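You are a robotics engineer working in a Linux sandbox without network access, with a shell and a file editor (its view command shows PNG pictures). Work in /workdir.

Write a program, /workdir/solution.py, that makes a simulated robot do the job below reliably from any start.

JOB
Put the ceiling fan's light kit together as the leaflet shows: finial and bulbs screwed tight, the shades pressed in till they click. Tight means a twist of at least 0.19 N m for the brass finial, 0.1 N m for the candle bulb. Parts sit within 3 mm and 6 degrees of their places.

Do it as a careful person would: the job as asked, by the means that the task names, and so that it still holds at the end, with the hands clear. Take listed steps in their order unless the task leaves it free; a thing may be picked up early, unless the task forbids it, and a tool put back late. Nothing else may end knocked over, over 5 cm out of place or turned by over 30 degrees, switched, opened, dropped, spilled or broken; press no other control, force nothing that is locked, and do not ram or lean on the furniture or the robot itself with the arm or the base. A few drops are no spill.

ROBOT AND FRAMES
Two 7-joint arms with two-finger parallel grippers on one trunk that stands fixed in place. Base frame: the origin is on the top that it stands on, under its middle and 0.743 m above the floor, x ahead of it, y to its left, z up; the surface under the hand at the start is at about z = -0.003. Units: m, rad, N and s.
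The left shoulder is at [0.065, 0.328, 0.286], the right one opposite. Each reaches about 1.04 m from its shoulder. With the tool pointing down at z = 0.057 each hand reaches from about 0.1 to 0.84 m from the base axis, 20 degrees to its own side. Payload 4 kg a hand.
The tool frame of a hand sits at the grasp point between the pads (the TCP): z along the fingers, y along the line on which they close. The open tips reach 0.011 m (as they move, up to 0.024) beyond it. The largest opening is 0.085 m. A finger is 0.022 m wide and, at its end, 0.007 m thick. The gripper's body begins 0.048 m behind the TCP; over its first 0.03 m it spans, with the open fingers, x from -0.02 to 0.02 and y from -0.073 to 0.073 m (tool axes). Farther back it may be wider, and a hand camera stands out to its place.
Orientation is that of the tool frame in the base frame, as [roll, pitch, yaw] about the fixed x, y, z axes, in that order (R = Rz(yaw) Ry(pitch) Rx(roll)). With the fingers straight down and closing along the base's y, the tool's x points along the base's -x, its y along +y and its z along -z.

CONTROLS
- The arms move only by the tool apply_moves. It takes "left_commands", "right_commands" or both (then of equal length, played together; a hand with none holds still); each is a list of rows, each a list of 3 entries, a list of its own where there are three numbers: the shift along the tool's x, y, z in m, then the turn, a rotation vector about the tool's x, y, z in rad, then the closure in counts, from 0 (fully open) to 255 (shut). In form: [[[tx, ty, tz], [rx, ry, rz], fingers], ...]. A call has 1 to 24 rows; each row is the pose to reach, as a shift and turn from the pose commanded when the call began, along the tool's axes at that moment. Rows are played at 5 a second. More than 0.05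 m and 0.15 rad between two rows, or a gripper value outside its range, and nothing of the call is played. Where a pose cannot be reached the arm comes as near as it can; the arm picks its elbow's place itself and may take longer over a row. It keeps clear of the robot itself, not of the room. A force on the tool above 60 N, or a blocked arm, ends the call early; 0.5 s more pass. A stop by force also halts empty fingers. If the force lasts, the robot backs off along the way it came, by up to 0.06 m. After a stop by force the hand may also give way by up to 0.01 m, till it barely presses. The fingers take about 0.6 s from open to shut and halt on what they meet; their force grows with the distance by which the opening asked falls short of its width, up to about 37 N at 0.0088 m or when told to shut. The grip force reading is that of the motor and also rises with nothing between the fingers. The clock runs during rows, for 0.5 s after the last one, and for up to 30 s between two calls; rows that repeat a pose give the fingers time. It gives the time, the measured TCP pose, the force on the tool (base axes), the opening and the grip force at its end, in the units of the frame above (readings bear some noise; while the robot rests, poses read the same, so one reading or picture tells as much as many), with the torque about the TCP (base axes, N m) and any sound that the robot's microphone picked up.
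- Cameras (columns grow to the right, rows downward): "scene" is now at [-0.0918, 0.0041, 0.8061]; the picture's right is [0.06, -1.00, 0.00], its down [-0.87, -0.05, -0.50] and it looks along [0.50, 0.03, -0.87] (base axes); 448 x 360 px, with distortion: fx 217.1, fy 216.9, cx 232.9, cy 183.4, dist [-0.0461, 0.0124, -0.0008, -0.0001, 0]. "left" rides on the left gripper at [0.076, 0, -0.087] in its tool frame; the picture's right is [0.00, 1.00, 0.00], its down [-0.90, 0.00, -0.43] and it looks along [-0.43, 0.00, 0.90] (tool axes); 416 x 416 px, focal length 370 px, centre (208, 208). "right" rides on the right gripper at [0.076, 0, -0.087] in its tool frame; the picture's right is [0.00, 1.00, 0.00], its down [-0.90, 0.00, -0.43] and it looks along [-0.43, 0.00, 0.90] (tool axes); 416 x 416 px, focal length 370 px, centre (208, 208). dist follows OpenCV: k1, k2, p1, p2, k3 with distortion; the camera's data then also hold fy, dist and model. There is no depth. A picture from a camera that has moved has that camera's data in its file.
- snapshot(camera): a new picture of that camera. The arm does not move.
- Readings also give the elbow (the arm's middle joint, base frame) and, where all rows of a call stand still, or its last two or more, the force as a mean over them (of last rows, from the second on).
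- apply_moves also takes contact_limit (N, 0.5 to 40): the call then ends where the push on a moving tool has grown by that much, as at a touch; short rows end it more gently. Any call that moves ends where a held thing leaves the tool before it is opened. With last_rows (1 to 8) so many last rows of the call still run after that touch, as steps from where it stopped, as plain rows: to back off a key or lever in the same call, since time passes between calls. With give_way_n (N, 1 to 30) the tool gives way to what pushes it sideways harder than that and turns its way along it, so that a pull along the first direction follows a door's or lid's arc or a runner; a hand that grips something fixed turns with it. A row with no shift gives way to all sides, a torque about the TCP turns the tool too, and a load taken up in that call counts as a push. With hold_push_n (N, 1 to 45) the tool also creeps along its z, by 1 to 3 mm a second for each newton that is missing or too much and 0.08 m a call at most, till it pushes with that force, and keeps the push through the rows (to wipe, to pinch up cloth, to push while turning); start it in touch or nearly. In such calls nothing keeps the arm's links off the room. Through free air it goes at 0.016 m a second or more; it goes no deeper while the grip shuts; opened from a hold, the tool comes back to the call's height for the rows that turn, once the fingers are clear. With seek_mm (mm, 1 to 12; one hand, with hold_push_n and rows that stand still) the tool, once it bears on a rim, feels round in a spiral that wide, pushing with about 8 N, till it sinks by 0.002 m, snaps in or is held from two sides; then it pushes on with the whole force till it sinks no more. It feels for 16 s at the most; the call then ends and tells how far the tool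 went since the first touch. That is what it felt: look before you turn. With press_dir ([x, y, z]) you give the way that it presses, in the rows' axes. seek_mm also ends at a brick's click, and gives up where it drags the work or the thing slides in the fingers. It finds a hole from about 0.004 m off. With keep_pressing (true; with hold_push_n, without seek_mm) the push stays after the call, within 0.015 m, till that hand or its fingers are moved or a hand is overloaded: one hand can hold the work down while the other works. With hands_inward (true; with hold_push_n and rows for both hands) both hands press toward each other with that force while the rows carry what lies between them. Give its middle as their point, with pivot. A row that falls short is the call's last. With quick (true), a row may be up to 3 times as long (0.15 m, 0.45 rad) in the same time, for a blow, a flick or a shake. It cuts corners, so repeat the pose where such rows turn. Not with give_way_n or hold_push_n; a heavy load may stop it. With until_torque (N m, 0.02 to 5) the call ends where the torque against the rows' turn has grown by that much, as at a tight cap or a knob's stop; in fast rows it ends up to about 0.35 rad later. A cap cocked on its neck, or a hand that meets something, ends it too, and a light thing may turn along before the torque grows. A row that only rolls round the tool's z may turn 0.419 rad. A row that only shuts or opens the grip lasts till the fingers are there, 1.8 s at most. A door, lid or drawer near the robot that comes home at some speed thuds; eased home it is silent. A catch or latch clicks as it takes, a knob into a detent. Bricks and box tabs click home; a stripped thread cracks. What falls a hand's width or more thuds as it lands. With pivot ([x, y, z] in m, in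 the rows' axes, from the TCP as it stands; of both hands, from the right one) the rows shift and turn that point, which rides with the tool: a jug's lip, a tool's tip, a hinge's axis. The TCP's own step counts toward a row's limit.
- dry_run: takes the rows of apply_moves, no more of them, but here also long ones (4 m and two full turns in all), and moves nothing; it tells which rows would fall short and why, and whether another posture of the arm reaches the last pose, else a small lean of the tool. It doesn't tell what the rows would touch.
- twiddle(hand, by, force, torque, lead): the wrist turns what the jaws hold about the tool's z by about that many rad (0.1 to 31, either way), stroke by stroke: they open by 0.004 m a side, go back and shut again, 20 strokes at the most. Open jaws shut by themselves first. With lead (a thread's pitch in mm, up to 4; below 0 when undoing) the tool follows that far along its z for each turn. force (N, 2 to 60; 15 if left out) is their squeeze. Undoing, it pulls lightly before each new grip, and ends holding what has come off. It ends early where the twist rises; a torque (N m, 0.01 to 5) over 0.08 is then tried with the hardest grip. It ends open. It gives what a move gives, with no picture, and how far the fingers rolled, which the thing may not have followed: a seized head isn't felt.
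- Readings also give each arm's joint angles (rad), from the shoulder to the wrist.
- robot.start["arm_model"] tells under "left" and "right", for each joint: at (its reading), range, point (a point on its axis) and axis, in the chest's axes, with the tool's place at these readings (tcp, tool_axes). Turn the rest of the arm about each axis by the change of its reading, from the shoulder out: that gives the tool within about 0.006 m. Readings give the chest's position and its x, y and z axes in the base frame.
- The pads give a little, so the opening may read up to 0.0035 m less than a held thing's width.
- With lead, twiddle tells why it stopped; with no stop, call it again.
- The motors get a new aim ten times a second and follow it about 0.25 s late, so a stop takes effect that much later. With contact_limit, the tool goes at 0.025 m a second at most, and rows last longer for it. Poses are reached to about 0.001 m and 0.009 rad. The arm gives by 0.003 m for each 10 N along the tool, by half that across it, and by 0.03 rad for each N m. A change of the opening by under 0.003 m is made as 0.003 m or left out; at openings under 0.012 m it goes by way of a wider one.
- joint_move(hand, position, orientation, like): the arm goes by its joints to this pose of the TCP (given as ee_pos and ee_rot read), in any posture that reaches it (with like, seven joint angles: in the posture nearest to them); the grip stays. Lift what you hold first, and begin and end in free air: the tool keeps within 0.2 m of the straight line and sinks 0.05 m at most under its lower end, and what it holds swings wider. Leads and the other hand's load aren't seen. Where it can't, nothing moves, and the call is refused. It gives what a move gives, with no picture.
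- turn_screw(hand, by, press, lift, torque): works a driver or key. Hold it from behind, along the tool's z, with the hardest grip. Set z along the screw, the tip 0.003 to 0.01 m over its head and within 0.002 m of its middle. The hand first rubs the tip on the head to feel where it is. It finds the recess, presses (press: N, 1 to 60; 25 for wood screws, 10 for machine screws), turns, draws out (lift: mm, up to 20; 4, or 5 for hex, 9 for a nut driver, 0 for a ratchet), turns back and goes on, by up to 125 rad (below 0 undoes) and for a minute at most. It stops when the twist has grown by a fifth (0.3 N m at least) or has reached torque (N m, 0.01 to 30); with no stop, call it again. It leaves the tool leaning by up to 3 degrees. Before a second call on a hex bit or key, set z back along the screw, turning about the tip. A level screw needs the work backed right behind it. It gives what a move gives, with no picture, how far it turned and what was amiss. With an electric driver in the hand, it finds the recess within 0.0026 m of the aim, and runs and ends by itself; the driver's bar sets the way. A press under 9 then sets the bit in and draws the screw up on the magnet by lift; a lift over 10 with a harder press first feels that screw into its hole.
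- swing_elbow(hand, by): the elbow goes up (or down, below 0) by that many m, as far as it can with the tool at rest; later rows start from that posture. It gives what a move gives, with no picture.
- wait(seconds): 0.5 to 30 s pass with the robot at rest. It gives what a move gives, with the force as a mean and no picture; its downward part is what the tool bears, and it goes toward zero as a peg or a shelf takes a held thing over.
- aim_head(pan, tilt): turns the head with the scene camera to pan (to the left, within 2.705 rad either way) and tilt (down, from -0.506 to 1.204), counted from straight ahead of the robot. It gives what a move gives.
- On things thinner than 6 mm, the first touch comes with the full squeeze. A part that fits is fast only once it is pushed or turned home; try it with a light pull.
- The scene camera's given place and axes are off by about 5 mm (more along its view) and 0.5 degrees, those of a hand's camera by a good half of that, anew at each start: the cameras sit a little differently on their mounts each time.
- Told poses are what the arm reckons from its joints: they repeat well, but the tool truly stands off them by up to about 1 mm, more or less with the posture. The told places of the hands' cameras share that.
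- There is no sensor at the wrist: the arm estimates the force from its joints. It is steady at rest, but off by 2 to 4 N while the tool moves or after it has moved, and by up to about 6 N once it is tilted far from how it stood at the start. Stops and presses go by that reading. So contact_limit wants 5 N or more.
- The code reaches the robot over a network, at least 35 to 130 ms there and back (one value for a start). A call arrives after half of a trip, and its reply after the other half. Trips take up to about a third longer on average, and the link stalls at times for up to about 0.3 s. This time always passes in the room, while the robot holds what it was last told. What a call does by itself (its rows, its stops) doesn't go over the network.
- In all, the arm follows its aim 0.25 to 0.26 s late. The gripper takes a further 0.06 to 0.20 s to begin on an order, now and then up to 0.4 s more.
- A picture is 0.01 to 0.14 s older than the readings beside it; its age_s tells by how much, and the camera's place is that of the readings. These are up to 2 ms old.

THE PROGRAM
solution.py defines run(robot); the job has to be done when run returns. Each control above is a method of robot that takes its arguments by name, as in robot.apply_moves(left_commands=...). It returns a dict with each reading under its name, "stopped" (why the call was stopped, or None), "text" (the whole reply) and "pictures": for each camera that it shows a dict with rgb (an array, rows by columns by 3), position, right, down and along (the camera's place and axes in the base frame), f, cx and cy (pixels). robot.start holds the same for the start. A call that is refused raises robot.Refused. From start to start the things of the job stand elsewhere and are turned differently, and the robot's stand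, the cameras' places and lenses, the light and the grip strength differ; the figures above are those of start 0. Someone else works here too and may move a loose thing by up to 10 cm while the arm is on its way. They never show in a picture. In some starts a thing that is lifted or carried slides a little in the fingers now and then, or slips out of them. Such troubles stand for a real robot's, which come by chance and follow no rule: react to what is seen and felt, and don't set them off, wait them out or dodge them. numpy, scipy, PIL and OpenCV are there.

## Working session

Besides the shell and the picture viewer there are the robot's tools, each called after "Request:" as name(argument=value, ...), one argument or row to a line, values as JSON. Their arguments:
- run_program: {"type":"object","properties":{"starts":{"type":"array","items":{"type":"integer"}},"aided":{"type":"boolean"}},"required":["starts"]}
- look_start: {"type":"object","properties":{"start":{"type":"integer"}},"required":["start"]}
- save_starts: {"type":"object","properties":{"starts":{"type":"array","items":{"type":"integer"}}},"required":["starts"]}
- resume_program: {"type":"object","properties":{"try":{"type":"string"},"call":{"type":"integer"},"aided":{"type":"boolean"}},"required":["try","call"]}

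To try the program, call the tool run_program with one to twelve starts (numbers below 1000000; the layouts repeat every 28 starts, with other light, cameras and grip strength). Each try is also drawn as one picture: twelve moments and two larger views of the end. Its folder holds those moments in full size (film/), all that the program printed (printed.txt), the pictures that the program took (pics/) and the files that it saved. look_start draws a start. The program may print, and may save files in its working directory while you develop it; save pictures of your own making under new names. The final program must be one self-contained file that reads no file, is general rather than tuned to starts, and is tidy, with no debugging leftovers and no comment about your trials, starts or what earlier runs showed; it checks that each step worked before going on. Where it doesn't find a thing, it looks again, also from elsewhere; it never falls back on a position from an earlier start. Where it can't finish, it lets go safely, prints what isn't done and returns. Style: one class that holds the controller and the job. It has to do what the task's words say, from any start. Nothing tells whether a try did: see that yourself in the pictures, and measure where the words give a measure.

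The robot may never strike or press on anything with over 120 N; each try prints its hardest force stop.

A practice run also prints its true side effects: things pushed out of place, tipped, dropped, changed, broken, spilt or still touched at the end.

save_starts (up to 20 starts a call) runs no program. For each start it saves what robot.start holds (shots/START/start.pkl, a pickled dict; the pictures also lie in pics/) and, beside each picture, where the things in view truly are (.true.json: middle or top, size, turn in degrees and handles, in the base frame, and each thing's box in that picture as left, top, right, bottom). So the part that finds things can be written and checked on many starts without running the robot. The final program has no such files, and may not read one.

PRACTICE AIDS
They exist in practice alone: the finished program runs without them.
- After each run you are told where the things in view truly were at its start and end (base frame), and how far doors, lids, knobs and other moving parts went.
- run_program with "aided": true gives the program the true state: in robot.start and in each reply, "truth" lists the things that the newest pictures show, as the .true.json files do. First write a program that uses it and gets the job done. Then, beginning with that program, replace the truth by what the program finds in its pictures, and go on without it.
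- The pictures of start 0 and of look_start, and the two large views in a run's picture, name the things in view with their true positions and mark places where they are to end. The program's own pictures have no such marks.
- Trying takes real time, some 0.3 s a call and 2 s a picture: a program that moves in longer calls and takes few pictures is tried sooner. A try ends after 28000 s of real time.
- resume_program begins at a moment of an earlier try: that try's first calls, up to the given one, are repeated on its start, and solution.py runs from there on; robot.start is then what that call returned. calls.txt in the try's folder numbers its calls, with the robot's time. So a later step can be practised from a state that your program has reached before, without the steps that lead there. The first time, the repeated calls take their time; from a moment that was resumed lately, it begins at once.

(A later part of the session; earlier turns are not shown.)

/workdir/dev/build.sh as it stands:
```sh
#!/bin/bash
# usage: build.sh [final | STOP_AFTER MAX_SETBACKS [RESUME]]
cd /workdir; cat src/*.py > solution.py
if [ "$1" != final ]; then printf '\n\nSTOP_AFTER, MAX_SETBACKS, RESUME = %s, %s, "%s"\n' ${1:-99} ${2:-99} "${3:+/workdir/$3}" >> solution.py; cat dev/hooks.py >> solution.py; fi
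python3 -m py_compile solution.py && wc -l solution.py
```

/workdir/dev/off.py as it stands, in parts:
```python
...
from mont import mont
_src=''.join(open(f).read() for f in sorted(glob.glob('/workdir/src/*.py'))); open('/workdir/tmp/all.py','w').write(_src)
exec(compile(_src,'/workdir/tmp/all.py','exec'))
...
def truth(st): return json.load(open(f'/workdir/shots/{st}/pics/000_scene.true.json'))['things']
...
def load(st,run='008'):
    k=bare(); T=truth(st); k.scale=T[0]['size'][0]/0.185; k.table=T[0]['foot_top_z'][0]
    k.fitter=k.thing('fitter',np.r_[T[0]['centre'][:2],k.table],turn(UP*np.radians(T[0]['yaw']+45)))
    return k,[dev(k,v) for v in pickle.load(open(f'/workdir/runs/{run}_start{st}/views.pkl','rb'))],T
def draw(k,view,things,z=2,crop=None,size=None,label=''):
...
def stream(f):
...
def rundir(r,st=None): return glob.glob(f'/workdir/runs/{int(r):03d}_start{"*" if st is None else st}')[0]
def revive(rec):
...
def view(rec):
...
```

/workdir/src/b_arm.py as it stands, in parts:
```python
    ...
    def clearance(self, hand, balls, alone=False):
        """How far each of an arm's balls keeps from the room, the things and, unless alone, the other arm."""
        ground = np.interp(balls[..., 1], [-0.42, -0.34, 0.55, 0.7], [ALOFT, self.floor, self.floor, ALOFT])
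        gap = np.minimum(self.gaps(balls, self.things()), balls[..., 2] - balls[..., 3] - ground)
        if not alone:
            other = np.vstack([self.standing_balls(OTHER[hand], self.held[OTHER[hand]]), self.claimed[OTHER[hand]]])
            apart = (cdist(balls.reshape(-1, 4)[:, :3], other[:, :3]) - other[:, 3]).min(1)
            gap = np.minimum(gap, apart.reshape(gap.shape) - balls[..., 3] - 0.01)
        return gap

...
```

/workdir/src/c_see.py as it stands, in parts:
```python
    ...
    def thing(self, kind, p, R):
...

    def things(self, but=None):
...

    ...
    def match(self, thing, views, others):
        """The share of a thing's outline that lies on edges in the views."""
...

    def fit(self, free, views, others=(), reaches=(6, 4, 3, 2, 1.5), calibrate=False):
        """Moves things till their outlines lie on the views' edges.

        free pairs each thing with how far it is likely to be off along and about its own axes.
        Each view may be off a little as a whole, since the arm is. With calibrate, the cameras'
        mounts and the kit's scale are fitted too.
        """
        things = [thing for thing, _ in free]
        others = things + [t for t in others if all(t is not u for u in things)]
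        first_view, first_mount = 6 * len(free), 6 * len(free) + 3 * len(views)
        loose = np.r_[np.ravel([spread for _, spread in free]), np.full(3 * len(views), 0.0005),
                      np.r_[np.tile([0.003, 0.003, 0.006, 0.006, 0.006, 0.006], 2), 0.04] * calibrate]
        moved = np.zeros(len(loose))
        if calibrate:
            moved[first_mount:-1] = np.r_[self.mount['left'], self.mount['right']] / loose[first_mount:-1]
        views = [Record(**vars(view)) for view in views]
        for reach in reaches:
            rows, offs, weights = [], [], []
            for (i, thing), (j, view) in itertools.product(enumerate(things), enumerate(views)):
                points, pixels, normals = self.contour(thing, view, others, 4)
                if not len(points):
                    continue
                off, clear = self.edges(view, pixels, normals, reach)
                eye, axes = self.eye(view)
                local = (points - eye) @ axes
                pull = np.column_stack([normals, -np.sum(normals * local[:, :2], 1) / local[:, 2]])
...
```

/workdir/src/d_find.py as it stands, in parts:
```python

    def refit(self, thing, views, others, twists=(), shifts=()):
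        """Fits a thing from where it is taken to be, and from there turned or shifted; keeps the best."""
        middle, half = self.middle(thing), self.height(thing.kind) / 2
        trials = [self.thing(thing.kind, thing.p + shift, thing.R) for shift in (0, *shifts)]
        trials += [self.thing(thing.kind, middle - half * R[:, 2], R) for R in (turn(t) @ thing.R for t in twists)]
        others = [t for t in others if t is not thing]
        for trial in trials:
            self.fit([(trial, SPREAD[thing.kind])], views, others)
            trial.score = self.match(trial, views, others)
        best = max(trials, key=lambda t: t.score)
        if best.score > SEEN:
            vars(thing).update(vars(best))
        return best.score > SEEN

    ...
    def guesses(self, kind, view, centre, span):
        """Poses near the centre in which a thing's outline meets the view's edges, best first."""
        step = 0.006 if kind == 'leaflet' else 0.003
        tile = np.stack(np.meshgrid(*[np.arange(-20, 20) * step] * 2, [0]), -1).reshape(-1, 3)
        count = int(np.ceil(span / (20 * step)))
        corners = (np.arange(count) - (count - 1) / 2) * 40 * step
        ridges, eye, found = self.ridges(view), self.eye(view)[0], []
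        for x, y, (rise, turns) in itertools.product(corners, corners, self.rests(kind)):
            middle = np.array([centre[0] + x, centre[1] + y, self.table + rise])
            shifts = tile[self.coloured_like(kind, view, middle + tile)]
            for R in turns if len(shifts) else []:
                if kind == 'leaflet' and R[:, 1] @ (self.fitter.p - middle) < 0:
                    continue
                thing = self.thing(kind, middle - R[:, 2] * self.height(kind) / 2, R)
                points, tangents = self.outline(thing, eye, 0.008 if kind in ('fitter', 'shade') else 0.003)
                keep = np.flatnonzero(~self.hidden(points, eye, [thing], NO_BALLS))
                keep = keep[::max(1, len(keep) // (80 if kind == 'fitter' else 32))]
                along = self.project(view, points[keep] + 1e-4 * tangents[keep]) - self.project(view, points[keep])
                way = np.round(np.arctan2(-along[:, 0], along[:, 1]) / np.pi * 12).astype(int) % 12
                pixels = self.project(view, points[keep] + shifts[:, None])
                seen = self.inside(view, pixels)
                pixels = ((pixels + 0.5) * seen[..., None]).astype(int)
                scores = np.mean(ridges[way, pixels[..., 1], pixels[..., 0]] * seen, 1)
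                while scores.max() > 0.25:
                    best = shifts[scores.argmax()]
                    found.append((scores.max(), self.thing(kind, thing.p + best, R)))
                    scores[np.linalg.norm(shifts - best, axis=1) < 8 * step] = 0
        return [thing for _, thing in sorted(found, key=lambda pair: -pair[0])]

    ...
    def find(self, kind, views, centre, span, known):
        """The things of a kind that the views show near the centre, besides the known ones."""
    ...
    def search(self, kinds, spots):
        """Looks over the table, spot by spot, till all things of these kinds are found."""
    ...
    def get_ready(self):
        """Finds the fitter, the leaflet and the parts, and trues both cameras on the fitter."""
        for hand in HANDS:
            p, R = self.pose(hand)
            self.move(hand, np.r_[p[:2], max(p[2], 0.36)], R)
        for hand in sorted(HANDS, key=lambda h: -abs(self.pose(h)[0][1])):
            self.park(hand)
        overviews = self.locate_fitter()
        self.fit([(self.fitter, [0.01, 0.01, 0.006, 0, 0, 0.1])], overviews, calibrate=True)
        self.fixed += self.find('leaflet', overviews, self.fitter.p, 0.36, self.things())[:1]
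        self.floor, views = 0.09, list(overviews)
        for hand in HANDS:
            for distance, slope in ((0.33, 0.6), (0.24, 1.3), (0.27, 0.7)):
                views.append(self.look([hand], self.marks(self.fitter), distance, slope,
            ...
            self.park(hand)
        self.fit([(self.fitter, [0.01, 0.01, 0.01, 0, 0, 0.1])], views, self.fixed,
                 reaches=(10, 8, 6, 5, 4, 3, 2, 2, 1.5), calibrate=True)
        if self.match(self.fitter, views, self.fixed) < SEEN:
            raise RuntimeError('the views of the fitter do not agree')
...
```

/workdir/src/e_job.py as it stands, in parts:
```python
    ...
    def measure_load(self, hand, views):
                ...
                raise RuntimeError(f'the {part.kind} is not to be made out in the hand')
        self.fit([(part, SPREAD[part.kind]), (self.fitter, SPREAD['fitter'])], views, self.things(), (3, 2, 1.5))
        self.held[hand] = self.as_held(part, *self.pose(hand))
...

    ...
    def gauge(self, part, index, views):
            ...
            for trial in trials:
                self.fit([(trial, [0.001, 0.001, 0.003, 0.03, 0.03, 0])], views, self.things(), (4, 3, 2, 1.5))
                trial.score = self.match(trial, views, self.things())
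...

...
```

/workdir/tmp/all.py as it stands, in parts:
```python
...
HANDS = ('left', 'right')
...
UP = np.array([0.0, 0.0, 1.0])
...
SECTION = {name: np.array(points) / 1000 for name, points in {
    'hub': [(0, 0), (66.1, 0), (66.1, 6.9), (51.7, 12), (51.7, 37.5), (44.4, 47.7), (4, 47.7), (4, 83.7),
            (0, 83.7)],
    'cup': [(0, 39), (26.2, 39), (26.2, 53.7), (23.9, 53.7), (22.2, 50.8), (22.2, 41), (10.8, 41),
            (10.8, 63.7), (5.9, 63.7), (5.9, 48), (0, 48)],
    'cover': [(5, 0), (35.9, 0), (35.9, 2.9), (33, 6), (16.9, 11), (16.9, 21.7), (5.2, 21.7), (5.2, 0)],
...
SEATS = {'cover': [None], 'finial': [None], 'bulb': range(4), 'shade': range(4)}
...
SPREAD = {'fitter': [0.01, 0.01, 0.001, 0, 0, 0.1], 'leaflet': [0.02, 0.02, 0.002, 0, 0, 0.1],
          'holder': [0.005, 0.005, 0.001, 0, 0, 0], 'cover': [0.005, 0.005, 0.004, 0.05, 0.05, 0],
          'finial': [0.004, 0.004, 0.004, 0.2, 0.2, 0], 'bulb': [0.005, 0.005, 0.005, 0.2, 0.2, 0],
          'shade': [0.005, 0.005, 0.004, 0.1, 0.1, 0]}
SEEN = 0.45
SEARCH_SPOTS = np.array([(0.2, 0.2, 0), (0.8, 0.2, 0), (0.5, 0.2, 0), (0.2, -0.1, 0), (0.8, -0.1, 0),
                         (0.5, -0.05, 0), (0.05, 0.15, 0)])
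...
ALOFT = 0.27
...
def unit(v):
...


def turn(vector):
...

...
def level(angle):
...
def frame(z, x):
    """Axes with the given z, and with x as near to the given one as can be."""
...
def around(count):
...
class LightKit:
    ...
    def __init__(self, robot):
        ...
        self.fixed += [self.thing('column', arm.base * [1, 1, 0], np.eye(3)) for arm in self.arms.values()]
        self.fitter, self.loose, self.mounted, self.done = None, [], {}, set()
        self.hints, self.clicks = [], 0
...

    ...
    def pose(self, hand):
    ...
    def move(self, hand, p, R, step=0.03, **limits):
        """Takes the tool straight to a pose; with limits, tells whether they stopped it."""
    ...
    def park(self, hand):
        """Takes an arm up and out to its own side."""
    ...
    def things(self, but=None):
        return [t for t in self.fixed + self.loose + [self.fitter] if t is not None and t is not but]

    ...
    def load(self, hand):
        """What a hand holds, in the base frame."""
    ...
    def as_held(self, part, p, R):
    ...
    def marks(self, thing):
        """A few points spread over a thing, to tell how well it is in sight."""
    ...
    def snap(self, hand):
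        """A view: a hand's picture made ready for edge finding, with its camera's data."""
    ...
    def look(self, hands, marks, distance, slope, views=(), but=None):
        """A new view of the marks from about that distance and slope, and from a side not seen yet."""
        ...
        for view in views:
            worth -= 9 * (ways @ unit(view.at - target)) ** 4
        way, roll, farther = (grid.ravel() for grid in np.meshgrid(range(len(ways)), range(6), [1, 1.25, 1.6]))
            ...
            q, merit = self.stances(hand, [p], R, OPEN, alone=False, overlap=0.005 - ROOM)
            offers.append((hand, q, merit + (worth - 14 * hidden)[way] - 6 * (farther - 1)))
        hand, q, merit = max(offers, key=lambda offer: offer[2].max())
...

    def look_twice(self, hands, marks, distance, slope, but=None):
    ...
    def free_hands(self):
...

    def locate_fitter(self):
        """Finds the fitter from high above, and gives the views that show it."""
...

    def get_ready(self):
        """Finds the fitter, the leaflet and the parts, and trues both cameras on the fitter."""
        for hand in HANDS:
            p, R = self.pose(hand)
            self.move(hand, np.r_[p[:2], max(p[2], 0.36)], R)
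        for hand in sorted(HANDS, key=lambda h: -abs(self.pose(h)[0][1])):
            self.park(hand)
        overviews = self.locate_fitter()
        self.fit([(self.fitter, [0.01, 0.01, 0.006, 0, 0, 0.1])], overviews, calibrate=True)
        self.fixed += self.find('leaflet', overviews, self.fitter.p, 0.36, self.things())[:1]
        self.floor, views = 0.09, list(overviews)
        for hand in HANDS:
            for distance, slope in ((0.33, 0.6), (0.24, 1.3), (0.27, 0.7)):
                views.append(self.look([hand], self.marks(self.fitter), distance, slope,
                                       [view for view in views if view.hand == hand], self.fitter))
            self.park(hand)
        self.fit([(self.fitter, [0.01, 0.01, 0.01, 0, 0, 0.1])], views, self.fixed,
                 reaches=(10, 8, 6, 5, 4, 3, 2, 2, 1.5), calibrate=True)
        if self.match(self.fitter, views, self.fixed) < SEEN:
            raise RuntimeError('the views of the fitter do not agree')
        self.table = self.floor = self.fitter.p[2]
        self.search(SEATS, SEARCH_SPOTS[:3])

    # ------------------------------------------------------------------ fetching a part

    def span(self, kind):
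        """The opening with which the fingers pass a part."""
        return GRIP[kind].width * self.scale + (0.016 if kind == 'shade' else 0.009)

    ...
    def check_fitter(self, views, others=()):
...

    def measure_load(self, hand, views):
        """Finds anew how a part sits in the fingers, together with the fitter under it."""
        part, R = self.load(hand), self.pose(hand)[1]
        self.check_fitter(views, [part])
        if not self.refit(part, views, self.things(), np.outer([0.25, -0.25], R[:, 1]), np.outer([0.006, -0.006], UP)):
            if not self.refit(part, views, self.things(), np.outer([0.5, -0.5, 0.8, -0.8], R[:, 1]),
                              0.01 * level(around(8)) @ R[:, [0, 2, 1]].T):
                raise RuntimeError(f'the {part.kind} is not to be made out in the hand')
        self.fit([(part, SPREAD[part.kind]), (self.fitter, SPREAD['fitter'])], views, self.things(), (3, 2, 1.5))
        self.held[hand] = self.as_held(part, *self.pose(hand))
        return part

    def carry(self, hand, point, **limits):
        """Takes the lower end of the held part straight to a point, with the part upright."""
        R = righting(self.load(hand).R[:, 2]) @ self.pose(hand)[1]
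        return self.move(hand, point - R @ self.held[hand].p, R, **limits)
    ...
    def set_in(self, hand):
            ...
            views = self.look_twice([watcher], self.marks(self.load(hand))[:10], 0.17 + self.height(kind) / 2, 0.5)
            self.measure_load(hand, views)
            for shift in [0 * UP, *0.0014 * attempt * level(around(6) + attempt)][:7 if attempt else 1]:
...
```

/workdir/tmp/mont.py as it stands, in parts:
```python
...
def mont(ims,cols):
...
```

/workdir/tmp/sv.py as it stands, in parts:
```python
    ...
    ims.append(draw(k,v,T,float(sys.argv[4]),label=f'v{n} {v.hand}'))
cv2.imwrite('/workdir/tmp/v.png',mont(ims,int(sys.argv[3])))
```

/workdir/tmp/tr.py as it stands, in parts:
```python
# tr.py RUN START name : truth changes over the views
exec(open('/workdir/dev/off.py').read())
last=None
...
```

Request:
run_program(
  starts=[0,1,2,6,7,10,12,13],
  aided=true,
)

```text
start 0: the program ran to its end; ended at 39 s after 15 calls; force stops 0; side effects: none; picture: runs/026_start0/film.png
truly, at the start (base frame, m): fan light fitter middle [0.435, 0.011, 0.037], turned 92.0 degrees; brass centre cover middle [0.293, 0.255, 0.013], turned 175.0 degrees; brass finial middle [0.177, 0.276, 0.013], turned -175.0 degrees; candle bulb middle [0.205, 0.163, 0.017], turned 116.0 degrees; candle bulb middle [0.247, 0.034, 0.012], turned -147.0 degrees; candle bulb middle [0.22, 0.2, 0.044], turned 175.0 degrees; candle bulb middle [0.248, 0.125, 0.017], turned -142.0 degrees; amber tulip shade middle [0.866, 0.186, 0.042], turned 103.0 degrees; amber tulip shade middle [0.721, 0.211, 0.042], turned 172.0 degrees; amber tulip shade middle [0.838, 0.039, 0.042], turned 129.0 degrees; amber tulip shade middle [0.705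, 0.094, 0.042], turned 172.0 degrees; fan light leaflet middle [0.412, -0.238, 0.13], turned 175.0 degrees; bulb board middle [0.252, 0.183, 0.008], turned 175.0 degrees
truly, at the end (base frame, m): fan light fitter middle [0.435, 0.011, 0.037], turned 92.0 degrees; brass centre cover middle [0.293, 0.255, 0.013], turned 175.0 degrees; brass finial middle [0.177, 0.276, 0.013], turned -175.0 degrees; candle bulb middle [0.205, 0.163, 0.017], turned 116.0 degrees; candle bulb middle [0.247, 0.034, 0.012], turned -147.0 degrees; candle bulb middle [0.22, 0.2, 0.044], turned 175.0 degrees; candle bulb middle [0.248, 0.125, 0.017], turned -142.0 degrees; amber tulip shade middle [0.866, 0.186, 0.042], turned 103.0 degrees; amber tulip shade middle [0.721, 0.211, 0.042], turned 172.0 degrees; amber tulip shade middle [0.838, 0.039, 0.042], turned 129.0 degrees; amber tulip shade middle [0.705, 0.094, 0.042], turned 172.0 degrees; keep carton short first flap middle [0.397, -0.547, 0.153], turned to 182.5 degrees (shut 0.0, open 190.0); keep carton long front flap middle [0.223, -0.738, 0.203], turned to 132.6 degrees (shut 0.0, open 190.0)
truly, parts that move: keep carton short first flap turns from 0 (shut) to 190 (open) degrees: 182.5 at the start, 182.5 to 182.5 on the way, 182.5 at the end; keep carton long front flap turns from 0 (shut) to 190 (open) degrees: 132.6 at the start, 132.6 to 132.6 on the way, 132.6 at the end
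stopped early
t 39.2 cpu 0 calls 15 pics 4 undone ['cover', 'finial', 'bulb', 'bulb', 'bulb', 'bulb', 'shade', 'shade', 'shade', 'shade']

start 1: the program ran to its end; ended at 36 s after 15 calls; force stops 0; side effects: none; picture: runs/026_start1/film.png
truly, at the start (base frame, m): fan light fitter middle [0.464, 0.133, 0.039], turned -30.0 degrees; brass centre cover middle [0.249, 0.296, 0.013], turned -175.0 degrees; brass finial middle [0.088, 0.245, 0.008], turned -172.0 degrees; candle bulb middle [0.182, 0.277, 0.018], turned -64.0 degrees; candle bulb middle [0.273, 0.106, 0.018], turned 144.0 degrees; candle bulb middle [0.179, 0.222, 0.047], turned -175.0 degrees; candle bulb middle [0.148, 0.101, 0.018], turned 64.0 degrees; amber tulip shade middle [0.851, 0.328, 0.044], turned 145.0 degrees; amber tulip shade middle [0.684, 0.323, 0.044], turned -70.0 degrees; amber tulip shade middle [0.693, 0.048, 0.039], turned -27.0 degrees; amber tulip shade middle [0.713, 0.191, 0.044], turned 98.0 degrees; fan light leaflet middle [0.392, -0.174, 0.128], turned -170.0 degrees; bulb board middle [0.218, 0.21, 0.006], turned -175.0 degrees
truly, at the end (base frame, m): fan light fitter middle [0.464, 0.133, 0.039], turned -30.0 degrees; brass centre cover middle [0.249, 0.296, 0.013], turned -175.0 degrees; brass finial middle [0.088, 0.245, 0.008], turned -172.0 degrees; candle bulb middle [0.182, 0.277, 0.018], turned -64.0 degrees; candle bulb middle [0.273, 0.106, 0.018], turned 144.0 degrees; candle bulb middle [0.179, 0.222, 0.047], turned -175.0 degrees; candle bulb middle [0.148, 0.101, 0.018], turned 64.0 degrees; amber tulip shade middle [0.851, 0.328, 0.044], turned 145.0 degrees; amber tulip shade middle [0.684, 0.323, 0.044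], turned -70.0 degrees; amber tulip shade middle [0.693, 0.048, 0.039], turned -27.0 degrees; amber tulip shade middle [0.713, 0.191, 0.044], turned 98.0 degrees; keep carton short first flap middle [0.483, -0.479, 0.189], turned to 155.6 degrees (shut 0.0, open 190.0); keep carton long front flap middle [0.335, -0.704, 0.213], turned to 133.2 degrees (shut 0.0, open 190.0)
truly, parts that move: keep carton short first flap turns from 0 (shut) to 190 (open) degrees: 155.6 at the start, 155.6 to 155.6 on the way, 155.6 at the end; keep carton long front flap turns from 0 (shut) to 190 (open) degrees: 133.2 at the start, 133.2 to 133.2 on the way, 133.2 at the end
stopped early
t 35.8 cpu 0 calls 15 pics 4 undone ['cover', 'finial', 'bulb', 'bulb', 'bulb', 'bulb', 'shade', 'shade', 'shade', 'shade']

start 2: the program ran to its end; ended at 36 s after 15 calls; force stops 0; side effects: none; picture: runs/026_start2/film.png
truly, at the start (base frame, m): fan light fitter middle [0.506, 0.117, 0.041], turned -163.0 degrees; brass centre cover middle [0.297, 0.327, 0.015], turned -177.0 degrees; brass finial middle [0.17, 0.324, 0.016], turned 137.0 degrees; candle bulb middle [0.282, 0.226, 0.02], turned 114.0 degrees; candle bulb middle [0.313, 0.121, 0.02], turned 9.0 degrees; candle bulb middle [0.235, 0.314, 0.02], turned -48.0 degrees; candle bulb middle [0.189, 0.158, 0.02], turned 167.0 degrees; amber tulip shade middle [0.852, 0.353, 0.047], turned 173.0 degrees; amber tulip shade middle [0.718, 0.301, 0.047], turned -175.0 degrees; amber tulip shade middle [0.86, 0.181, 0.047], turned -175.0 degrees; amber tulip shade middle [0.739, 0.125, 0.047], turned -174.0 degrees; fan light leaflet middle [0.62, -0.144, 0.131], turned -179.0 degrees; bulb board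 middle [0.265, 0.243, 0.009], turned -177.0 degrees
truly, at the end (base frame, m): fan light fitter middle [0.506, 0.117, 0.041], turned -163.0 degrees; brass centre cover middle [0.297, 0.327, 0.015], turned -177.0 degrees; brass finial middle [0.17, 0.324, 0.016], turned 137.0 degrees; candle bulb middle [0.282, 0.226, 0.02], turned 114.0 degrees; candle bulb middle [0.313, 0.121, 0.02], turned 9.0 degrees; candle bulb middle [0.235, 0.314, 0.02], turned -48.0 degrees; candle bulb middle [0.189, 0.158, 0.02], turned 167.0 degrees; amber tulip shade middle [0.852, 0.353, 0.047], turned 173.0 degrees; amber tulip shade middle [0.718, 0.301, 0.047], turned -175.0 degrees; amber tulip shade middle [0.86, 0.181, 0.047], turned -175.0 degrees; amber tulip shade middle [0.739, 0.125, 0.047], turned -174.0 degrees; keep carton long front flap middle [0.325, -0.679, 0.197], turned to 143.6 degrees (shut 0.0, open 190.0); keep carton short first flap middle [0.485, -0.467, 0.152], turned to 185.8 degrees (shut 0.0, open 190.0)
truly, parts that move: keep carton short first flap turns from 0 (shut) to 190 (open) degrees: 185.8 at the start, 185.8 to 185.8 on the way, 185.8 at the end; keep carton long front flap turns from 0 (shut) to 190 (open) degrees: 143.6 at the start, 143.6 to 143.6 on the way, 143.6 at the end
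stopped early
t 35.7 cpu 0 calls 15 pics 4 undone ['cover', 'finial', 'bulb', 'bulb', 'bulb', 'bulb', 'shade', 'shade', 'shade', 'shade']

start 6: the program ran to its end; ended at 37 s after 15 calls; force stops 0; side effects: none; picture: runs/026_start6/film.png
truly, at the start (base frame, m): fan light fitter middle [0.486, 0.102, 0.034], turned 85.0 degrees; brass centre cover middle [0.321, 0.3, 0.009], turned -180.0 degrees; brass finial middle [0.192, 0.254, 0.006], turned 136.0 degrees; candle bulb middle [0.324, 0.203, 0.013], turned 81.0 degrees; candle bulb middle [0.277, 0.11, 0.014], turned -157.0 degrees; candle bulb middle [0.271, 0.193, 0.014], turned 56.0 degrees; candle bulb middle [0.218, 0.102, 0.013], turned 132.0 degrees; amber tulip shade middle [0.923, 0.321, 0.04], turned -78.0 degrees; amber tulip shade middle [0.731, 0.292, 0.04], turned 176.0 degrees; amber tulip shade middle [0.868, 0.118, 0.04], turned 169.0 degrees; amber tulip shade middle [0.722, 0.162, 0.04], turned 176.0 degrees; fan light leaflet middle [0.503, -0.171, 0.125], turned 165.0 degrees; bulb board middle [0.286, 0.221, 0.003], turned -180.0 degrees
truly, at the end (base frame, m): fan light fitter middle [0.486, 0.102, 0.034], turned 85.0 degrees; brass centre cover middle [0.321, 0.3, 0.009], turned -180.0 degrees; brass finial middle [0.192, 0.254, 0.006], turned 136.0 degrees; candle bulb middle [0.324, 0.203, 0.013], turned 81.0 degrees; candle bulb middle [0.277, 0.11, 0.014], turned -157.0 degrees; candle bulb middle [0.271, 0.193, 0.014], turned 56.0 degrees; candle bulb middle [0.218, 0.102, 0.013], turned 132.0 degrees; amber tulip shade middle [0.923, 0.321, 0.04], turned -78.0 degrees; amber tulip shade middle [0.731, 0.292, 0.04], turned 176.0 degrees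; amber tulip shade middle [0.868, 0.118, 0.04], turned 169.0 degrees; amber tulip shade middle [0.722, 0.162, 0.04], turned 176.0 degrees; keep carton short first flap middle [0.502, -0.513, 0.182], turned to 139.0 degrees (shut 0.0, open 190.0); keep carton long front flap middle [0.342, -0.699, 0.177], turned to 150.1 degrees (shut 0.0, open 190.0)
truly, parts that move: keep carton short first flap turns from 0 (shut) to 190 (open) degrees: 139 at the start, 139 to 139 on the way, 139 at the end; keep carton long front flap turns from 0 (shut) to 190 (open) degrees: 150.1 at the start, 150.1 to 150.1 on the way, 150.1 at the end
stopped early
t 36.6 cpu 0 calls 15 pics 4 undone ['cover', 'finial', 'bulb', 'bulb', 'bulb', 'bulb', 'shade', 'shade', 'shade', 'shade']

start 7: the program ran to its end; ended at 36 s after 15 calls; force stops 0; side effects: none; picture: runs/026_start7/film.png
truly, at the start (base frame, m): fan light fitter middle [0.528, 0.113, 0.034], turned -94.0 degrees; brass centre cover middle [0.305, 0.333, 0.008], turned 178.0 degrees; brass finial middle [0.188, 0.317, 0.01], turned -40.0 degrees; candle bulb middle [0.276, 0.242, 0.013], turned 129.0 degrees; candle bulb middle [0.316, 0.152, 0.013], turned 56.0 degrees; candle bulb middle [0.199, 0.258, 0.013], turned 52.0 degrees; candle bulb middle [0.232, 0.16, 0.013], turned 118.0 degrees; amber tulip shade middle [0.895, 0.397, 0.039], turned -99.0 degrees; amber tulip shade middle [0.762, 0.348, 0.039], turned 66.0 degrees; amber tulip shade middle [0.855, 0.213, 0.039], turned -177.0 degrees; amber tulip shade middle [0.735, 0.186, 0.039], turned 10.0 degrees; fan light leaflet middle [0.555, -0.147, 0.124], turned -171.0 degrees; bulb board middle [0.265, 0.253, 0.002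], turned 178.0 degrees
truly, at the end (base frame, m): fan light fitter middle [0.528, 0.113, 0.034], turned -94.0 degrees; brass centre cover middle [0.305, 0.333, 0.008], turned 178.0 degrees; brass finial middle [0.188, 0.317, 0.01], turned -40.0 degrees; candle bulb middle [0.276, 0.242, 0.013], turned 129.0 degrees; candle bulb middle [0.316, 0.152, 0.013], turned 56.0 degrees; candle bulb middle [0.199, 0.258, 0.013], turned 52.0 degrees; candle bulb middle [0.232, 0.16, 0.013], turned 118.0 degrees; amber tulip shade middle [0.895, 0.397, 0.039], turned -99.0 degrees; amber tulip shade middle [0.762, 0.348, 0.039], turned 66.0 degrees; amber tulip shade middle [0.855, 0.213, 0.039], turned -177.0 degrees; amber tulip shade middle [0.735, 0.186, 0.039], turned 10.0 degrees; keep carton long front flap middle [0.357, -0.671, 0.15], turned to 179.2 degrees (shut 0.0, open 190.0); keep carton short first flap middle [0.516, -0.463, 0.144], turned to 180.5 degrees (shut 0.0, open 190.0)
truly, parts that move: keep carton short first flap turns from 0 (shut) to 190 (open) degrees: 180.5 at the start, 180.5 to 180.5 on the way, 180.5 at the end; keep carton long front flap turns from 0 (shut) to 190 (open) degrees: 179.2 at the start, 179.2 to 179.2 on the way, 179.2 at the end
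stopped early
t 36.2 cpu 0 calls 15 pics 4 undone ['cover', 'finial', 'bulb', 'bulb', 'bulb', 'bulb', 'shade', 'shade', 'shade', 'shade']

start 10: the program ran to its end; ended at 35 s after 15 calls; force stops 0; side effects: none; picture: runs/026_start10/film.png
truly, at the start (base frame, m): fan light fitter middle [0.525, 0.158, 0.043], turned -171.0 degrees; brass centre cover middle [0.302, 0.342, 0.017], turned -174.0 degrees; brass finial middle [0.202, 0.282, 0.019], turned 47.0 degrees; candle bulb middle [0.308, 0.274, 0.051], turned -174.0 degrees; candle bulb middle [0.262, 0.078, 0.015], turned -27.0 degrees; candle bulb middle [0.195, 0.215, 0.021], turned -72.0 degrees; candle bulb middle [0.28, 0.215, 0.021], turned 155.0 degrees; amber tulip shade middle [0.854, 0.39, 0.049], turned -18.0 degrees; amber tulip shade middle [0.739, 0.368, 0.049], turned -180.0 degrees; amber tulip shade middle [0.881, 0.215, 0.049], turned -116.0 degrees; amber tulip shade middle [0.739, 0.247, 0.049], turned -180.0 degrees; fan light leaflet middle [0.619, -0.128, 0.131], turned -178.0 degrees; bulb board middle [0.272, 0.254, 0.01], turned -174.0 degrees
truly, at the end (base frame, m): fan light fitter middle [0.525, 0.158, 0.043], turned -171.0 degrees; brass centre cover middle [0.302, 0.342, 0.017], turned -174.0 degrees; brass finial middle [0.202, 0.282, 0.019], turned 47.0 degrees; candle bulb middle [0.308, 0.274, 0.051], turned -174.0 degrees; candle bulb middle [0.262, 0.078, 0.015], turned -27.0 degrees; candle bulb middle [0.195, 0.215, 0.021], turned -72.0 degrees; candle bulb middle [0.28, 0.215, 0.021], turned 155.0 degrees; amber tulip shade middle [0.854, 0.39, 0.049], turned -18.0 degrees; amber tulip shade middle [0.739, 0.368, 0.049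], turned -180.0 degrees; amber tulip shade middle [0.881, 0.215, 0.049], turned -116.0 degrees; amber tulip shade middle [0.739, 0.247, 0.049], turned -180.0 degrees; keep carton long front flap middle [0.381, -0.662, 0.174], turned to 174.6 degrees (shut 0.0, open 190.0); keep carton short first flap middle [0.544, -0.438, 0.181], turned to 162.8 degrees (shut 0.0, open 190.0)
truly, parts that move: keep carton short first flap turns from 0 (shut) to 190 (open) degrees: 162.8 at the start, 162.8 to 162.8 on the way, 162.8 at the end; keep carton long front flap turns from 0 (shut) to 190 (open) degrees: 174.6 at the start, 174.6 to 174.6 on the way, 174.6 at the end
stopped early
t 35.3 cpu 0 calls 15 pics 4 undone ['cover', 'finial', 'bulb', 'bulb', 'bulb', 'bulb', 'shade', 'shade', 'shade', 'shade']

start 12: the program ran to its end; ended at 35 s after 15 calls; force stops 0; side effects: none; picture: runs/026_start12/film.png
truly, at the start (base frame, m): fan light fitter middle [0.531, 0.192, 0.038], turned -55.0 degrees; brass centre cover middle [0.297, 0.357, 0.014], turned -174.0 degrees; brass finial middle [0.225, 0.339, 0.015], turned -11.0 degrees; candle bulb middle [0.318, 0.256, 0.018], turned 74.0 degrees; candle bulb middle [0.39, 0.171, 0.012], turned -6.0 degrees; candle bulb middle [0.214, 0.252, 0.018], turned 86.0 degrees; candle bulb middle [0.2, 0.185, 0.018], turned 103.0 degrees; amber tulip shade middle [0.872, 0.41, 0.045], turned 66.0 degrees; amber tulip shade middle [0.725, 0.374, 0.045], turned -173.0 degrees; amber tulip shade middle [0.88, 0.25, 0.045], turned -175.0 degrees; amber tulip shade middle [0.793, 0.117, 0.031], turned 20.0 degrees; fan light leaflet middle [0.533, -0.08, 0.13], turned -169.0 degrees; bulb board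 middle [0.27, 0.275, 0.008], turned -174.0 degrees
truly, at the end (base frame, m): fan light fitter middle [0.531, 0.192, 0.038], turned -55.0 degrees; brass centre cover middle [0.297, 0.357, 0.014], turned -174.0 degrees; brass finial middle [0.225, 0.339, 0.015], turned -11.0 degrees; candle bulb middle [0.318, 0.256, 0.018], turned 74.0 degrees; candle bulb middle [0.39, 0.171, 0.012], turned -6.0 degrees; candle bulb middle [0.214, 0.252, 0.018], turned 86.0 degrees; candle bulb middle [0.2, 0.185, 0.018], turned 103.0 degrees; amber tulip shade middle [0.872, 0.41, 0.045], turned 66.0 degrees; amber tulip shade middle [0.725, 0.374, 0.045], turned -173.0 degrees; amber tulip shade middle [0.88, 0.25, 0.045], turned -175.0 degrees; amber tulip shade middle [0.793, 0.117, 0.031], turned 20.0 degrees; keep carton long front flap middle [0.423, -0.649, 0.184], turned to 157.1 degrees (shut 0.0, open 190.0); keep carton short first flap middle [0.569, -0.424, 0.167], turned to 169.5 degrees (shut 0.0, open 190.0)
truly, parts that move: keep carton long front flap turns from 0 (shut) to 190 (open) degrees: 157.1 at the start, 157.1 to 157.1 on the way, 157.1 at the end; keep carton short first flap turns from 0 (shut) to 190 (open) degrees: 169.5 at the start, 169.5 to 169.5 on the way, 169.5 at the end
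stopped early
t 34.8 cpu 0 calls 15 pics 4 undone ['cover', 'finial', 'bulb', 'bulb', 'bulb', 'bulb', 'shade', 'shade', 'shade', 'shade']

start 13: the program ran to its end; ended at 39 s after 15 calls; force stops 0; side effects: none; picture: runs/026_start13/film.png
truly, at the start (base frame, m): fan light fitter middle [0.497, -0.001, 0.037], turned 89.0 degrees; brass centre cover middle [0.277, 0.288, 0.011], turned 176.0 degrees; brass finial middle [0.188, 0.294, 0.018], turned 176.0 degrees; candle bulb middle [0.272, 0.219, 0.046], turned 176.0 degrees; candle bulb middle [0.197, 0.113, 0.016], turned 53.0 degrees; candle bulb middle [0.213, 0.188, 0.016], turned 76.0 degrees; candle bulb middle [0.149, 0.154, 0.016], turned -75.0 degrees; amber tulip shade middle [0.85, 0.21, 0.043], turned -19.0 degrees; amber tulip shade middle [0.685, 0.233, 0.043], turned 175.0 degrees; amber tulip shade middle [0.807, 0.09, 0.043], turned 175.0 degrees; amber tulip shade middle [0.684, 0.12, 0.043], turned 91.0 degrees; fan light leaflet middle [0.405, -0.236, 0.125], turned 170.0 degrees; bulb board middle [0.233, 0.206, 0.005], turned 176.0 degrees
truly, at the end (base frame, m): fan light fitter middle [0.497, -0.001, 0.037], turned 89.0 degrees; brass centre cover middle [0.277, 0.288, 0.011], turned 176.0 degrees; brass finial middle [0.188, 0.294, 0.018], turned 176.0 degrees; candle bulb middle [0.272, 0.219, 0.046], turned 176.0 degrees; candle bulb middle [0.197, 0.113, 0.016], turned 53.0 degrees; candle bulb middle [0.213, 0.188, 0.016], turned 76.0 degrees; candle bulb middle [0.149, 0.154, 0.016], turned -75.0 degrees; amber tulip shade middle [0.85, 0.21, 0.043], turned -19.0 degrees; amber tulip shade middle [0.685, 0.233, 0.043], turned 175.0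 degrees; amber tulip shade middle [0.807, 0.09, 0.043], turned 175.0 degrees; amber tulip shade middle [0.684, 0.12, 0.043], turned 91.0 degrees; keep carton short first flap middle [0.38, -0.544, 0.169], turned to 152.3 degrees (shut 0.0, open 190.0); keep carton long front flap middle [0.209, -0.719, 0.178], turned to 145.9 degrees (shut 0.0, open 190.0); keep carton long rear flap middle [0.523, -0.744, 0.175], turned to 150.1 degrees (shut 0.0, open 190.0)
truly, parts that move: keep carton short first flap turns from 0 (shut) to 190 (open) degrees: 152.3 at the start, 152.3 to 152.3 on the way, 152.3 at the end; keep carton long front flap turns from 0 (shut) to 190 (open) degrees: 145.9 at the start, 145.9 to 145.9 on the way, 145.9 at the end; keep carton long rear flap turns from 0 (shut) to 190 (open) degrees: 150.1 at the start, 150.1 to 150.1 on the way, 150.1 at the end
stopped early
t 38.5 cpu 0 calls 15 pics 4 undone ['cover', 'finial', 'bulb', 'bulb', 'bulb', 'bulb', 'shade', 'shade', 'shade', 'shade']
```

```bash
cd /workdir && python3 - <<'EOF'
def sub(f,a,b,n=1):
    s=open(f).read(); assert a in s,(f,a); open(f,'w').write(s.replace(a,b) if n==0 else s.replace(a,b,n))
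sub('src/b_arm.py','[-0.42, -0.34, 0.55, 0.7]','[-0.36, -0.28, 0.55, 0.7]')
sub('src/c_see.py',"moved[first_mount:-1] = np.r_[self.mount['left'], self.mount['right']] / loose[first_mount:-1]","moved[first_mount:] = np.r_[self.mount['left'], self.mount['right'], self.scale - 1] / loose[first_mount:]")
sub('src/c_see.py',"    def fit(self, free, views, others=(), reaches=(6, 4, 3, 2, 1.5), calibrate=False):","    def fit(self, free, views, others, widest=6, calibrate=False):")
sub('src/c_see.py',"        for reach in reaches:\n","        for reach in [r for r in (10, 8, 7, 6, 4, 3, 2, 1.5) if r <= widest]:\n")
sub('src/c_see.py',"Each view may be off a little as a whole, since the arm is. With calibrate, the cameras'\n        mounts and the kit's scale are fitted too.","Edges are sought within widest pixels at first, then ever nearer. Each view may be off a\n        little as a whole, since the arm is. With calibrate, the cameras' mounts and the kit's\n        scale are fitted too.")
sub('src/d_find.py',"twists=(), shifts=()):","twists=(), shifts=(), spread=None):")
sub('src/d_find.py',"self.fit([(trial, SPREAD[thing.kind])], views, others)","self.fit([(trial, spread or SPREAD[thing.kind])], views, others,\n                     6 if thing.kind in SECTION else 10, calibrate=self.fitter is None)")
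sub('src/d_find.py',""", views, self.fixed,
                 reaches=(10, 8, 6, 5, 4, 3, 2, 2, 1.5), calibrate=True)""",", views, self.fixed, 10, calibrate=True)")
sub('src/d_find.py',"step = 0.006 if kind == 'leaflet' else 0.003","step = 0.003 if kind in SECTION else 0.006")
sub('src/e_job.py',"(3, 2, 1.5))","3)"); sub('src/e_job.py',"(4, 3, 2, 1.5))","4)")
EOF
cat > dev/sub.py <<'EOF'
def sub(f,a,b,n=1):
    f='/workdir/src/'+{'a':'a_head','b':'b_arm','c':'c_see','d':'d_find','e':'e_job'}[f]+'.py' if len(f)==1 else f
    s=open(f).read(); assert a in s,(f,a); open(f,'w').write(s.replace(a,b) if n==0 else s.replace(a,b,n))
def redef(f,name,text):
    """replace a whole method"""
    import re
    f='/workdir/src/'+{'a':'a_head','b':'b_arm','c':'c_see','d':'d_find','e':'e_job'}[f]+'.py'
    s=open(f).read(); a=s.index('    def %s('%name); m=re.search(r'\n\n(    def |    @|    # ---|\ndef )',s[a:]); b=a+m.start()+1 if m else len(s)
    open(f,'w').write(s[:a]+text.strip('\n')+'\n'+s[b:] if text else s[:a]+s[b+1:])
EOF
cat > tmp/t7.py <<'EOF'
exec(open('/workdir/dev/off.py').read())
def one(st):
    S=stream(rundir(26,st)+'/views.pkl'); k=revive(S[0]); V=[view(r) for r in S]; T=truth(st); t=time.time()
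    W=[V[0],V[2]]
    F=k.find('fitter',W,(0.5,0,0),0.24,k.fixed); out=f'{st} %.1fs '%(time.time()-t)+str([(round(f.score,2),np.round((f.p[:2]-T[0]['centre'][:2])*1e3)) for f in F])
    k.fitter=F[0]; k.fit([(k.fitter,[0.01,0.01,0.006,0,0,0.1])],V,[],10,True); out+=' s %.3f %.3f z %.4f %.4f'%(k.scale,T[0]['size'][0]/0.185,k.fitter.p[2],T[0]['foot_top_z'][0]); k.table=k.fitter.p[2]
    L=[t for t in T if 'leaflet' in t['name']][0]; R=turn(UP*np.radians(L['yaw']+180)); c=np.r_[L['centre'][:2],k.table]+R@[0,0.095,0]
    tl=k.thing('leaflet',c,R); k.refit(tl,V,k.things()); out+=' true '+str(['%.2f'%k.match(tl,[v],[]) for v in V])
    global SEEN; SEEN=0.15
    t=time.time(); F=k.find('leaflet',V,k.fitter.p,0.36,k.things()); out+=' %.1fs '%(time.time()-t)+str([(round(f.score,2),round(np.linalg.norm(f.p-c)*1e3)) for f in F[:6]]); SEEN=0.45
    print(out,flush=True)
    return [draw(k,v,F[:1]+[k.fitter],0.5) for v in V]
from multiprocessing import Pool
cv2.imwrite('/workdir/tmp/v.png',mont(sum(Pool(2).map(one,[0,1,2,6,7,10,12,13]),[]),8))
EOF
python3 tmp/t7.py
```

```text
0 4.8s [(0.61, array([ 2., -6.]))] s 0.936 0.941 z -0.0062 -0.0030 true ['0.54', '0.52', '0.62', '0.66'] 4.8s [(0.62, 2), (0.47, 108), (0.4, 13), (0.33, 109), (0.33, 109), (0.31, 68)]
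1 4.4s [(0.62, array([ 1., -2.]))] s 1.027 1.038 z -0.0034 -0.0050 true ['0.63', '0.64', '0.67', '0.70'] 5.8s [(0.7, 2), (0.7, 2), (0.44, 51), (0.39, 36), (0.38, 56), (0.37, 113)]
2 4.5s [(0.63, array([-0.,  2.]))] s 1.027 1.027 z -0.0003 -0.0020 true ['0.48', '0.46', '0.57', '0.52'] 4.6s [(0.54, 10), (0.54, 3), (0.54, 3), (0.53, 3), (0.33, 103), (0.31, 101)]
6 3.7s [(0.7, array([ 0., -1.]))] s 0.972 0.984 z -0.0037 -0.0080 true ['0.57', '0.59', '0.64', '0.60'] 7.3s [(0.63, 2), (0.54, 7), (0.45, 16), (0.4, 117), (0.37, 66), (0.35, 128)]
7 3.7s [(0.58, array([-4.,  0.]))] s 1.011 1.022 z -0.0014 -0.0090 true ['0.57', '0.57', '0.54', '0.55'] 6.8s [(0.59, 5), (0.59, 5), (0.38, 110), (0.34, 68), (0.34, 69), (0.34, 34)]
10 4.4s [(0.69, array([-0., -0.]))] s 1.053 1.049 z -0.0009 -0.0010 true ['0.52', '0.56', '0.54', '0.58'] 3.7s [(0.58, 2), (0.52, 10), (0.48, 4), (0.42, 14), (0.35, 112), (0.33, 99)]
12 3.5s [(0.67, array([-4., -3.]))] s 0.978 0.978 z -0.0040 -0.0030 true ['0.61', '0.63', '0.61', '0.60'] 7.3s [(0.65, 3), (0.65, 3), (0.57, 7), (0.43, 111), (0.43, 111), (0.34, 108)]
13 4.2s [(0.73, array([-2., -2.]))] s 1.053 1.059 z -0.0005 -0.0070 true ['0.61', '0.68', '0.59', '0.63'] 8.4s [(0.67, 1), (0.67, 1), (0.39, 60), (0.31, 56), (0.29, 82), (0.27, 338)]
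```

View /workdir/tmp/v.png

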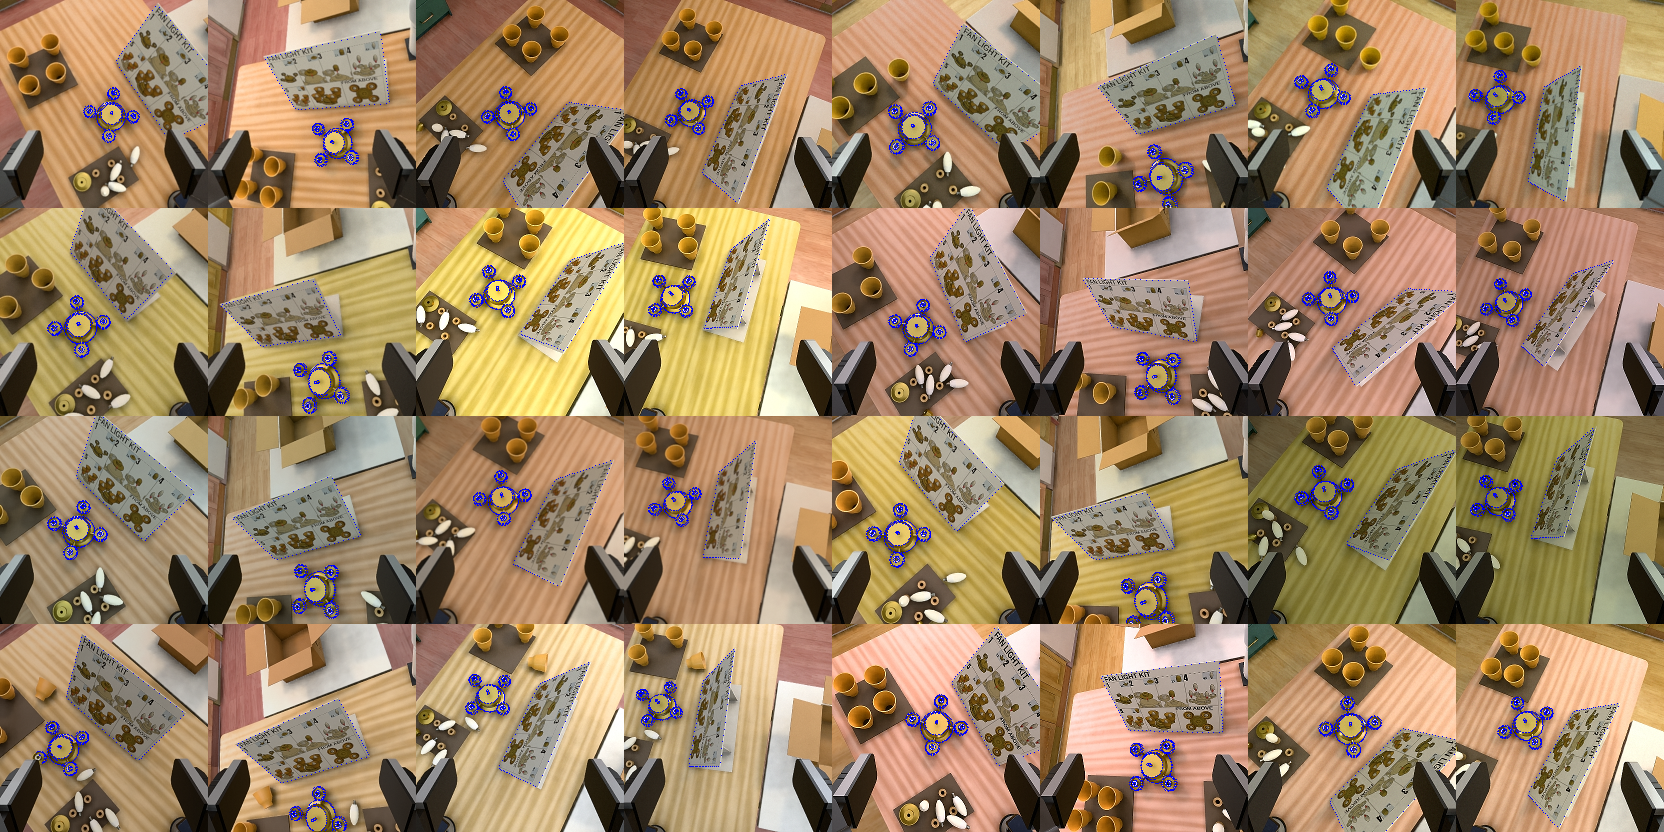

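```bash
cd /workdir && python3 - <<'EOF'
exec(open('/workdir/dev/sub.py').read())
redef('d','locate_fitter','''
    def find_one(self, kind, views, centre, span):
        for thing in self.find(kind, views, centre, span, self.fixed):
            return thing
        raise RuntimeError(f'the {kind} is not to be seen')
''')
redef('d','get_ready','''
    def get_ready(self):
        """Finds the fitter, the leaflet and the parts, and trues both cameras on the fitter."""
        for hand in HANDS:
            p, R = self.pose(hand)
            self.move(hand, np.r_[p[:2], max(p[2], ALOFT + 0.09)], R)
        for hand in sorted(HANDS, key=lambda each: -abs(self.pose(each)[0][1])):
            self.park(hand)
        self.fitter, self.leaflet, self.floor, views = None, None, ALOFT, []
        for hand in HANDS:
            views += [self.look([hand], self.random.normal(spot, 0.05, (8, 3)), 0.78, slope)
                      for spot, slope in (((0.5, 0.05, 0), 1.25), ((0.5, -0.15, 0.1), 1.05))]
            self.park(hand)
        self.fitter = self.find_one('fitter', views[::2], (0.5, 0.05), 0.24)
        self.fit([(self.fitter, [0.01, 0.01, 0.006, 0, 0, 0.1])], views, self.fixed, 10, calibrate=True)
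        self.leaflet = self.find_one('leaflet', views, self.fitter.p, 0.36)
        self.floor = 0.09
        for hand in HANDS:
            for distance, slope in ((0.33, 0.6), (0.24, 1.3), (0.27, 0.7)):
                views.append(self.look([hand], self.marks(self.fitter), distance, slope,
                                       [view for view in views[4:] if view.hand == hand], self.fitter))
            self.park(hand)
        self.fit([(self.fitter, [0.01, 0.01, 0.01, 0, 0, 0.1])], views, self.fixed, 10, calibrate=True)
        if self.match(self.fitter, views, self.fixed) < SEEN:
            raise RuntimeError('the views of the fitter do not agree')
        self.table = self.floor = self.fitter.p[2]
        self.search(SEATS, SEARCH_SPOTS[:3])
''')
sub('c','self.fixed + self.loose + [self.fitter]','self.fixed + self.loose + [self.fitter, self.leaflet]')
sub('a','self.fitter, self.loose, self.mounted, self.done = None, [], {}, set()','self.fitter, self.leaflet, self.loose, self.mounted, self.done = None, None, [], {}, set()')
sub('e','''        self.locate_fitter()
''','''        views = self.look_twice(self.free_hands(), self.marks(self.fitter), 0.45, 1.2, self.fitter)
        if not self.refit(self.fitter, views, self.fixed):
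            self.fitter = self.find_one('fitter', views, self.fitter.p, 0.12)
        self.park(views[0].hand)
''')
sub('d',"worth -= 9 * (ways @ unit(view.at - target)) ** 4","alike = ways @ unit(view.at - target)\n            worth -= 6 * alike ** 2 + 20 * alike ** 12")
sub('d',"(worth - 14 * hidden)","(worth - 12 * hidden)")
redef('e','measure_load','''
    def measure_load(self, hand, views):
        """Finds anew how a part sits in the fingers, together with the fitter under it."""
        part, R = self.load(hand), self.pose(hand)[1]
        part.R = frame(part.R[:, 2], R[:, 1])
        spread = [0.0015, 0.004, 0.004, 0.1, 0.05 if part.kind in ('bulb', 'shade') else 0.01, 0]
        self.check_fitter(views, [part])
        for pivots, slides in (([0.25, -0.25], np.outer([0.006, -0.006], UP)),
                               ([0.5, -0.5, 0.8, -0.8], 0.01 * level(around(8)) @ R[:, [0, 2, 1]].T)):
            if self.refit(part, views, self.things(), np.outer(pivots, R[:, 1]), slides, spread):
                self.fit([(part, np.array(spread) / 3), (self.fitter, SPREAD['fitter'])], views, self.things(), 3)
                self.held[hand] = self.as_held(part, *self.pose(hand))
                return part
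        raise RuntimeError(f'the {part.kind} is not to be made out in the hand')
''')
sub('e',"self.measure_load(hand, views)","self.measure_load(hand, views + [self.snap(hand)])")
EOF
dev/build.sh 99 2
```

```text
1342 solution.py
```

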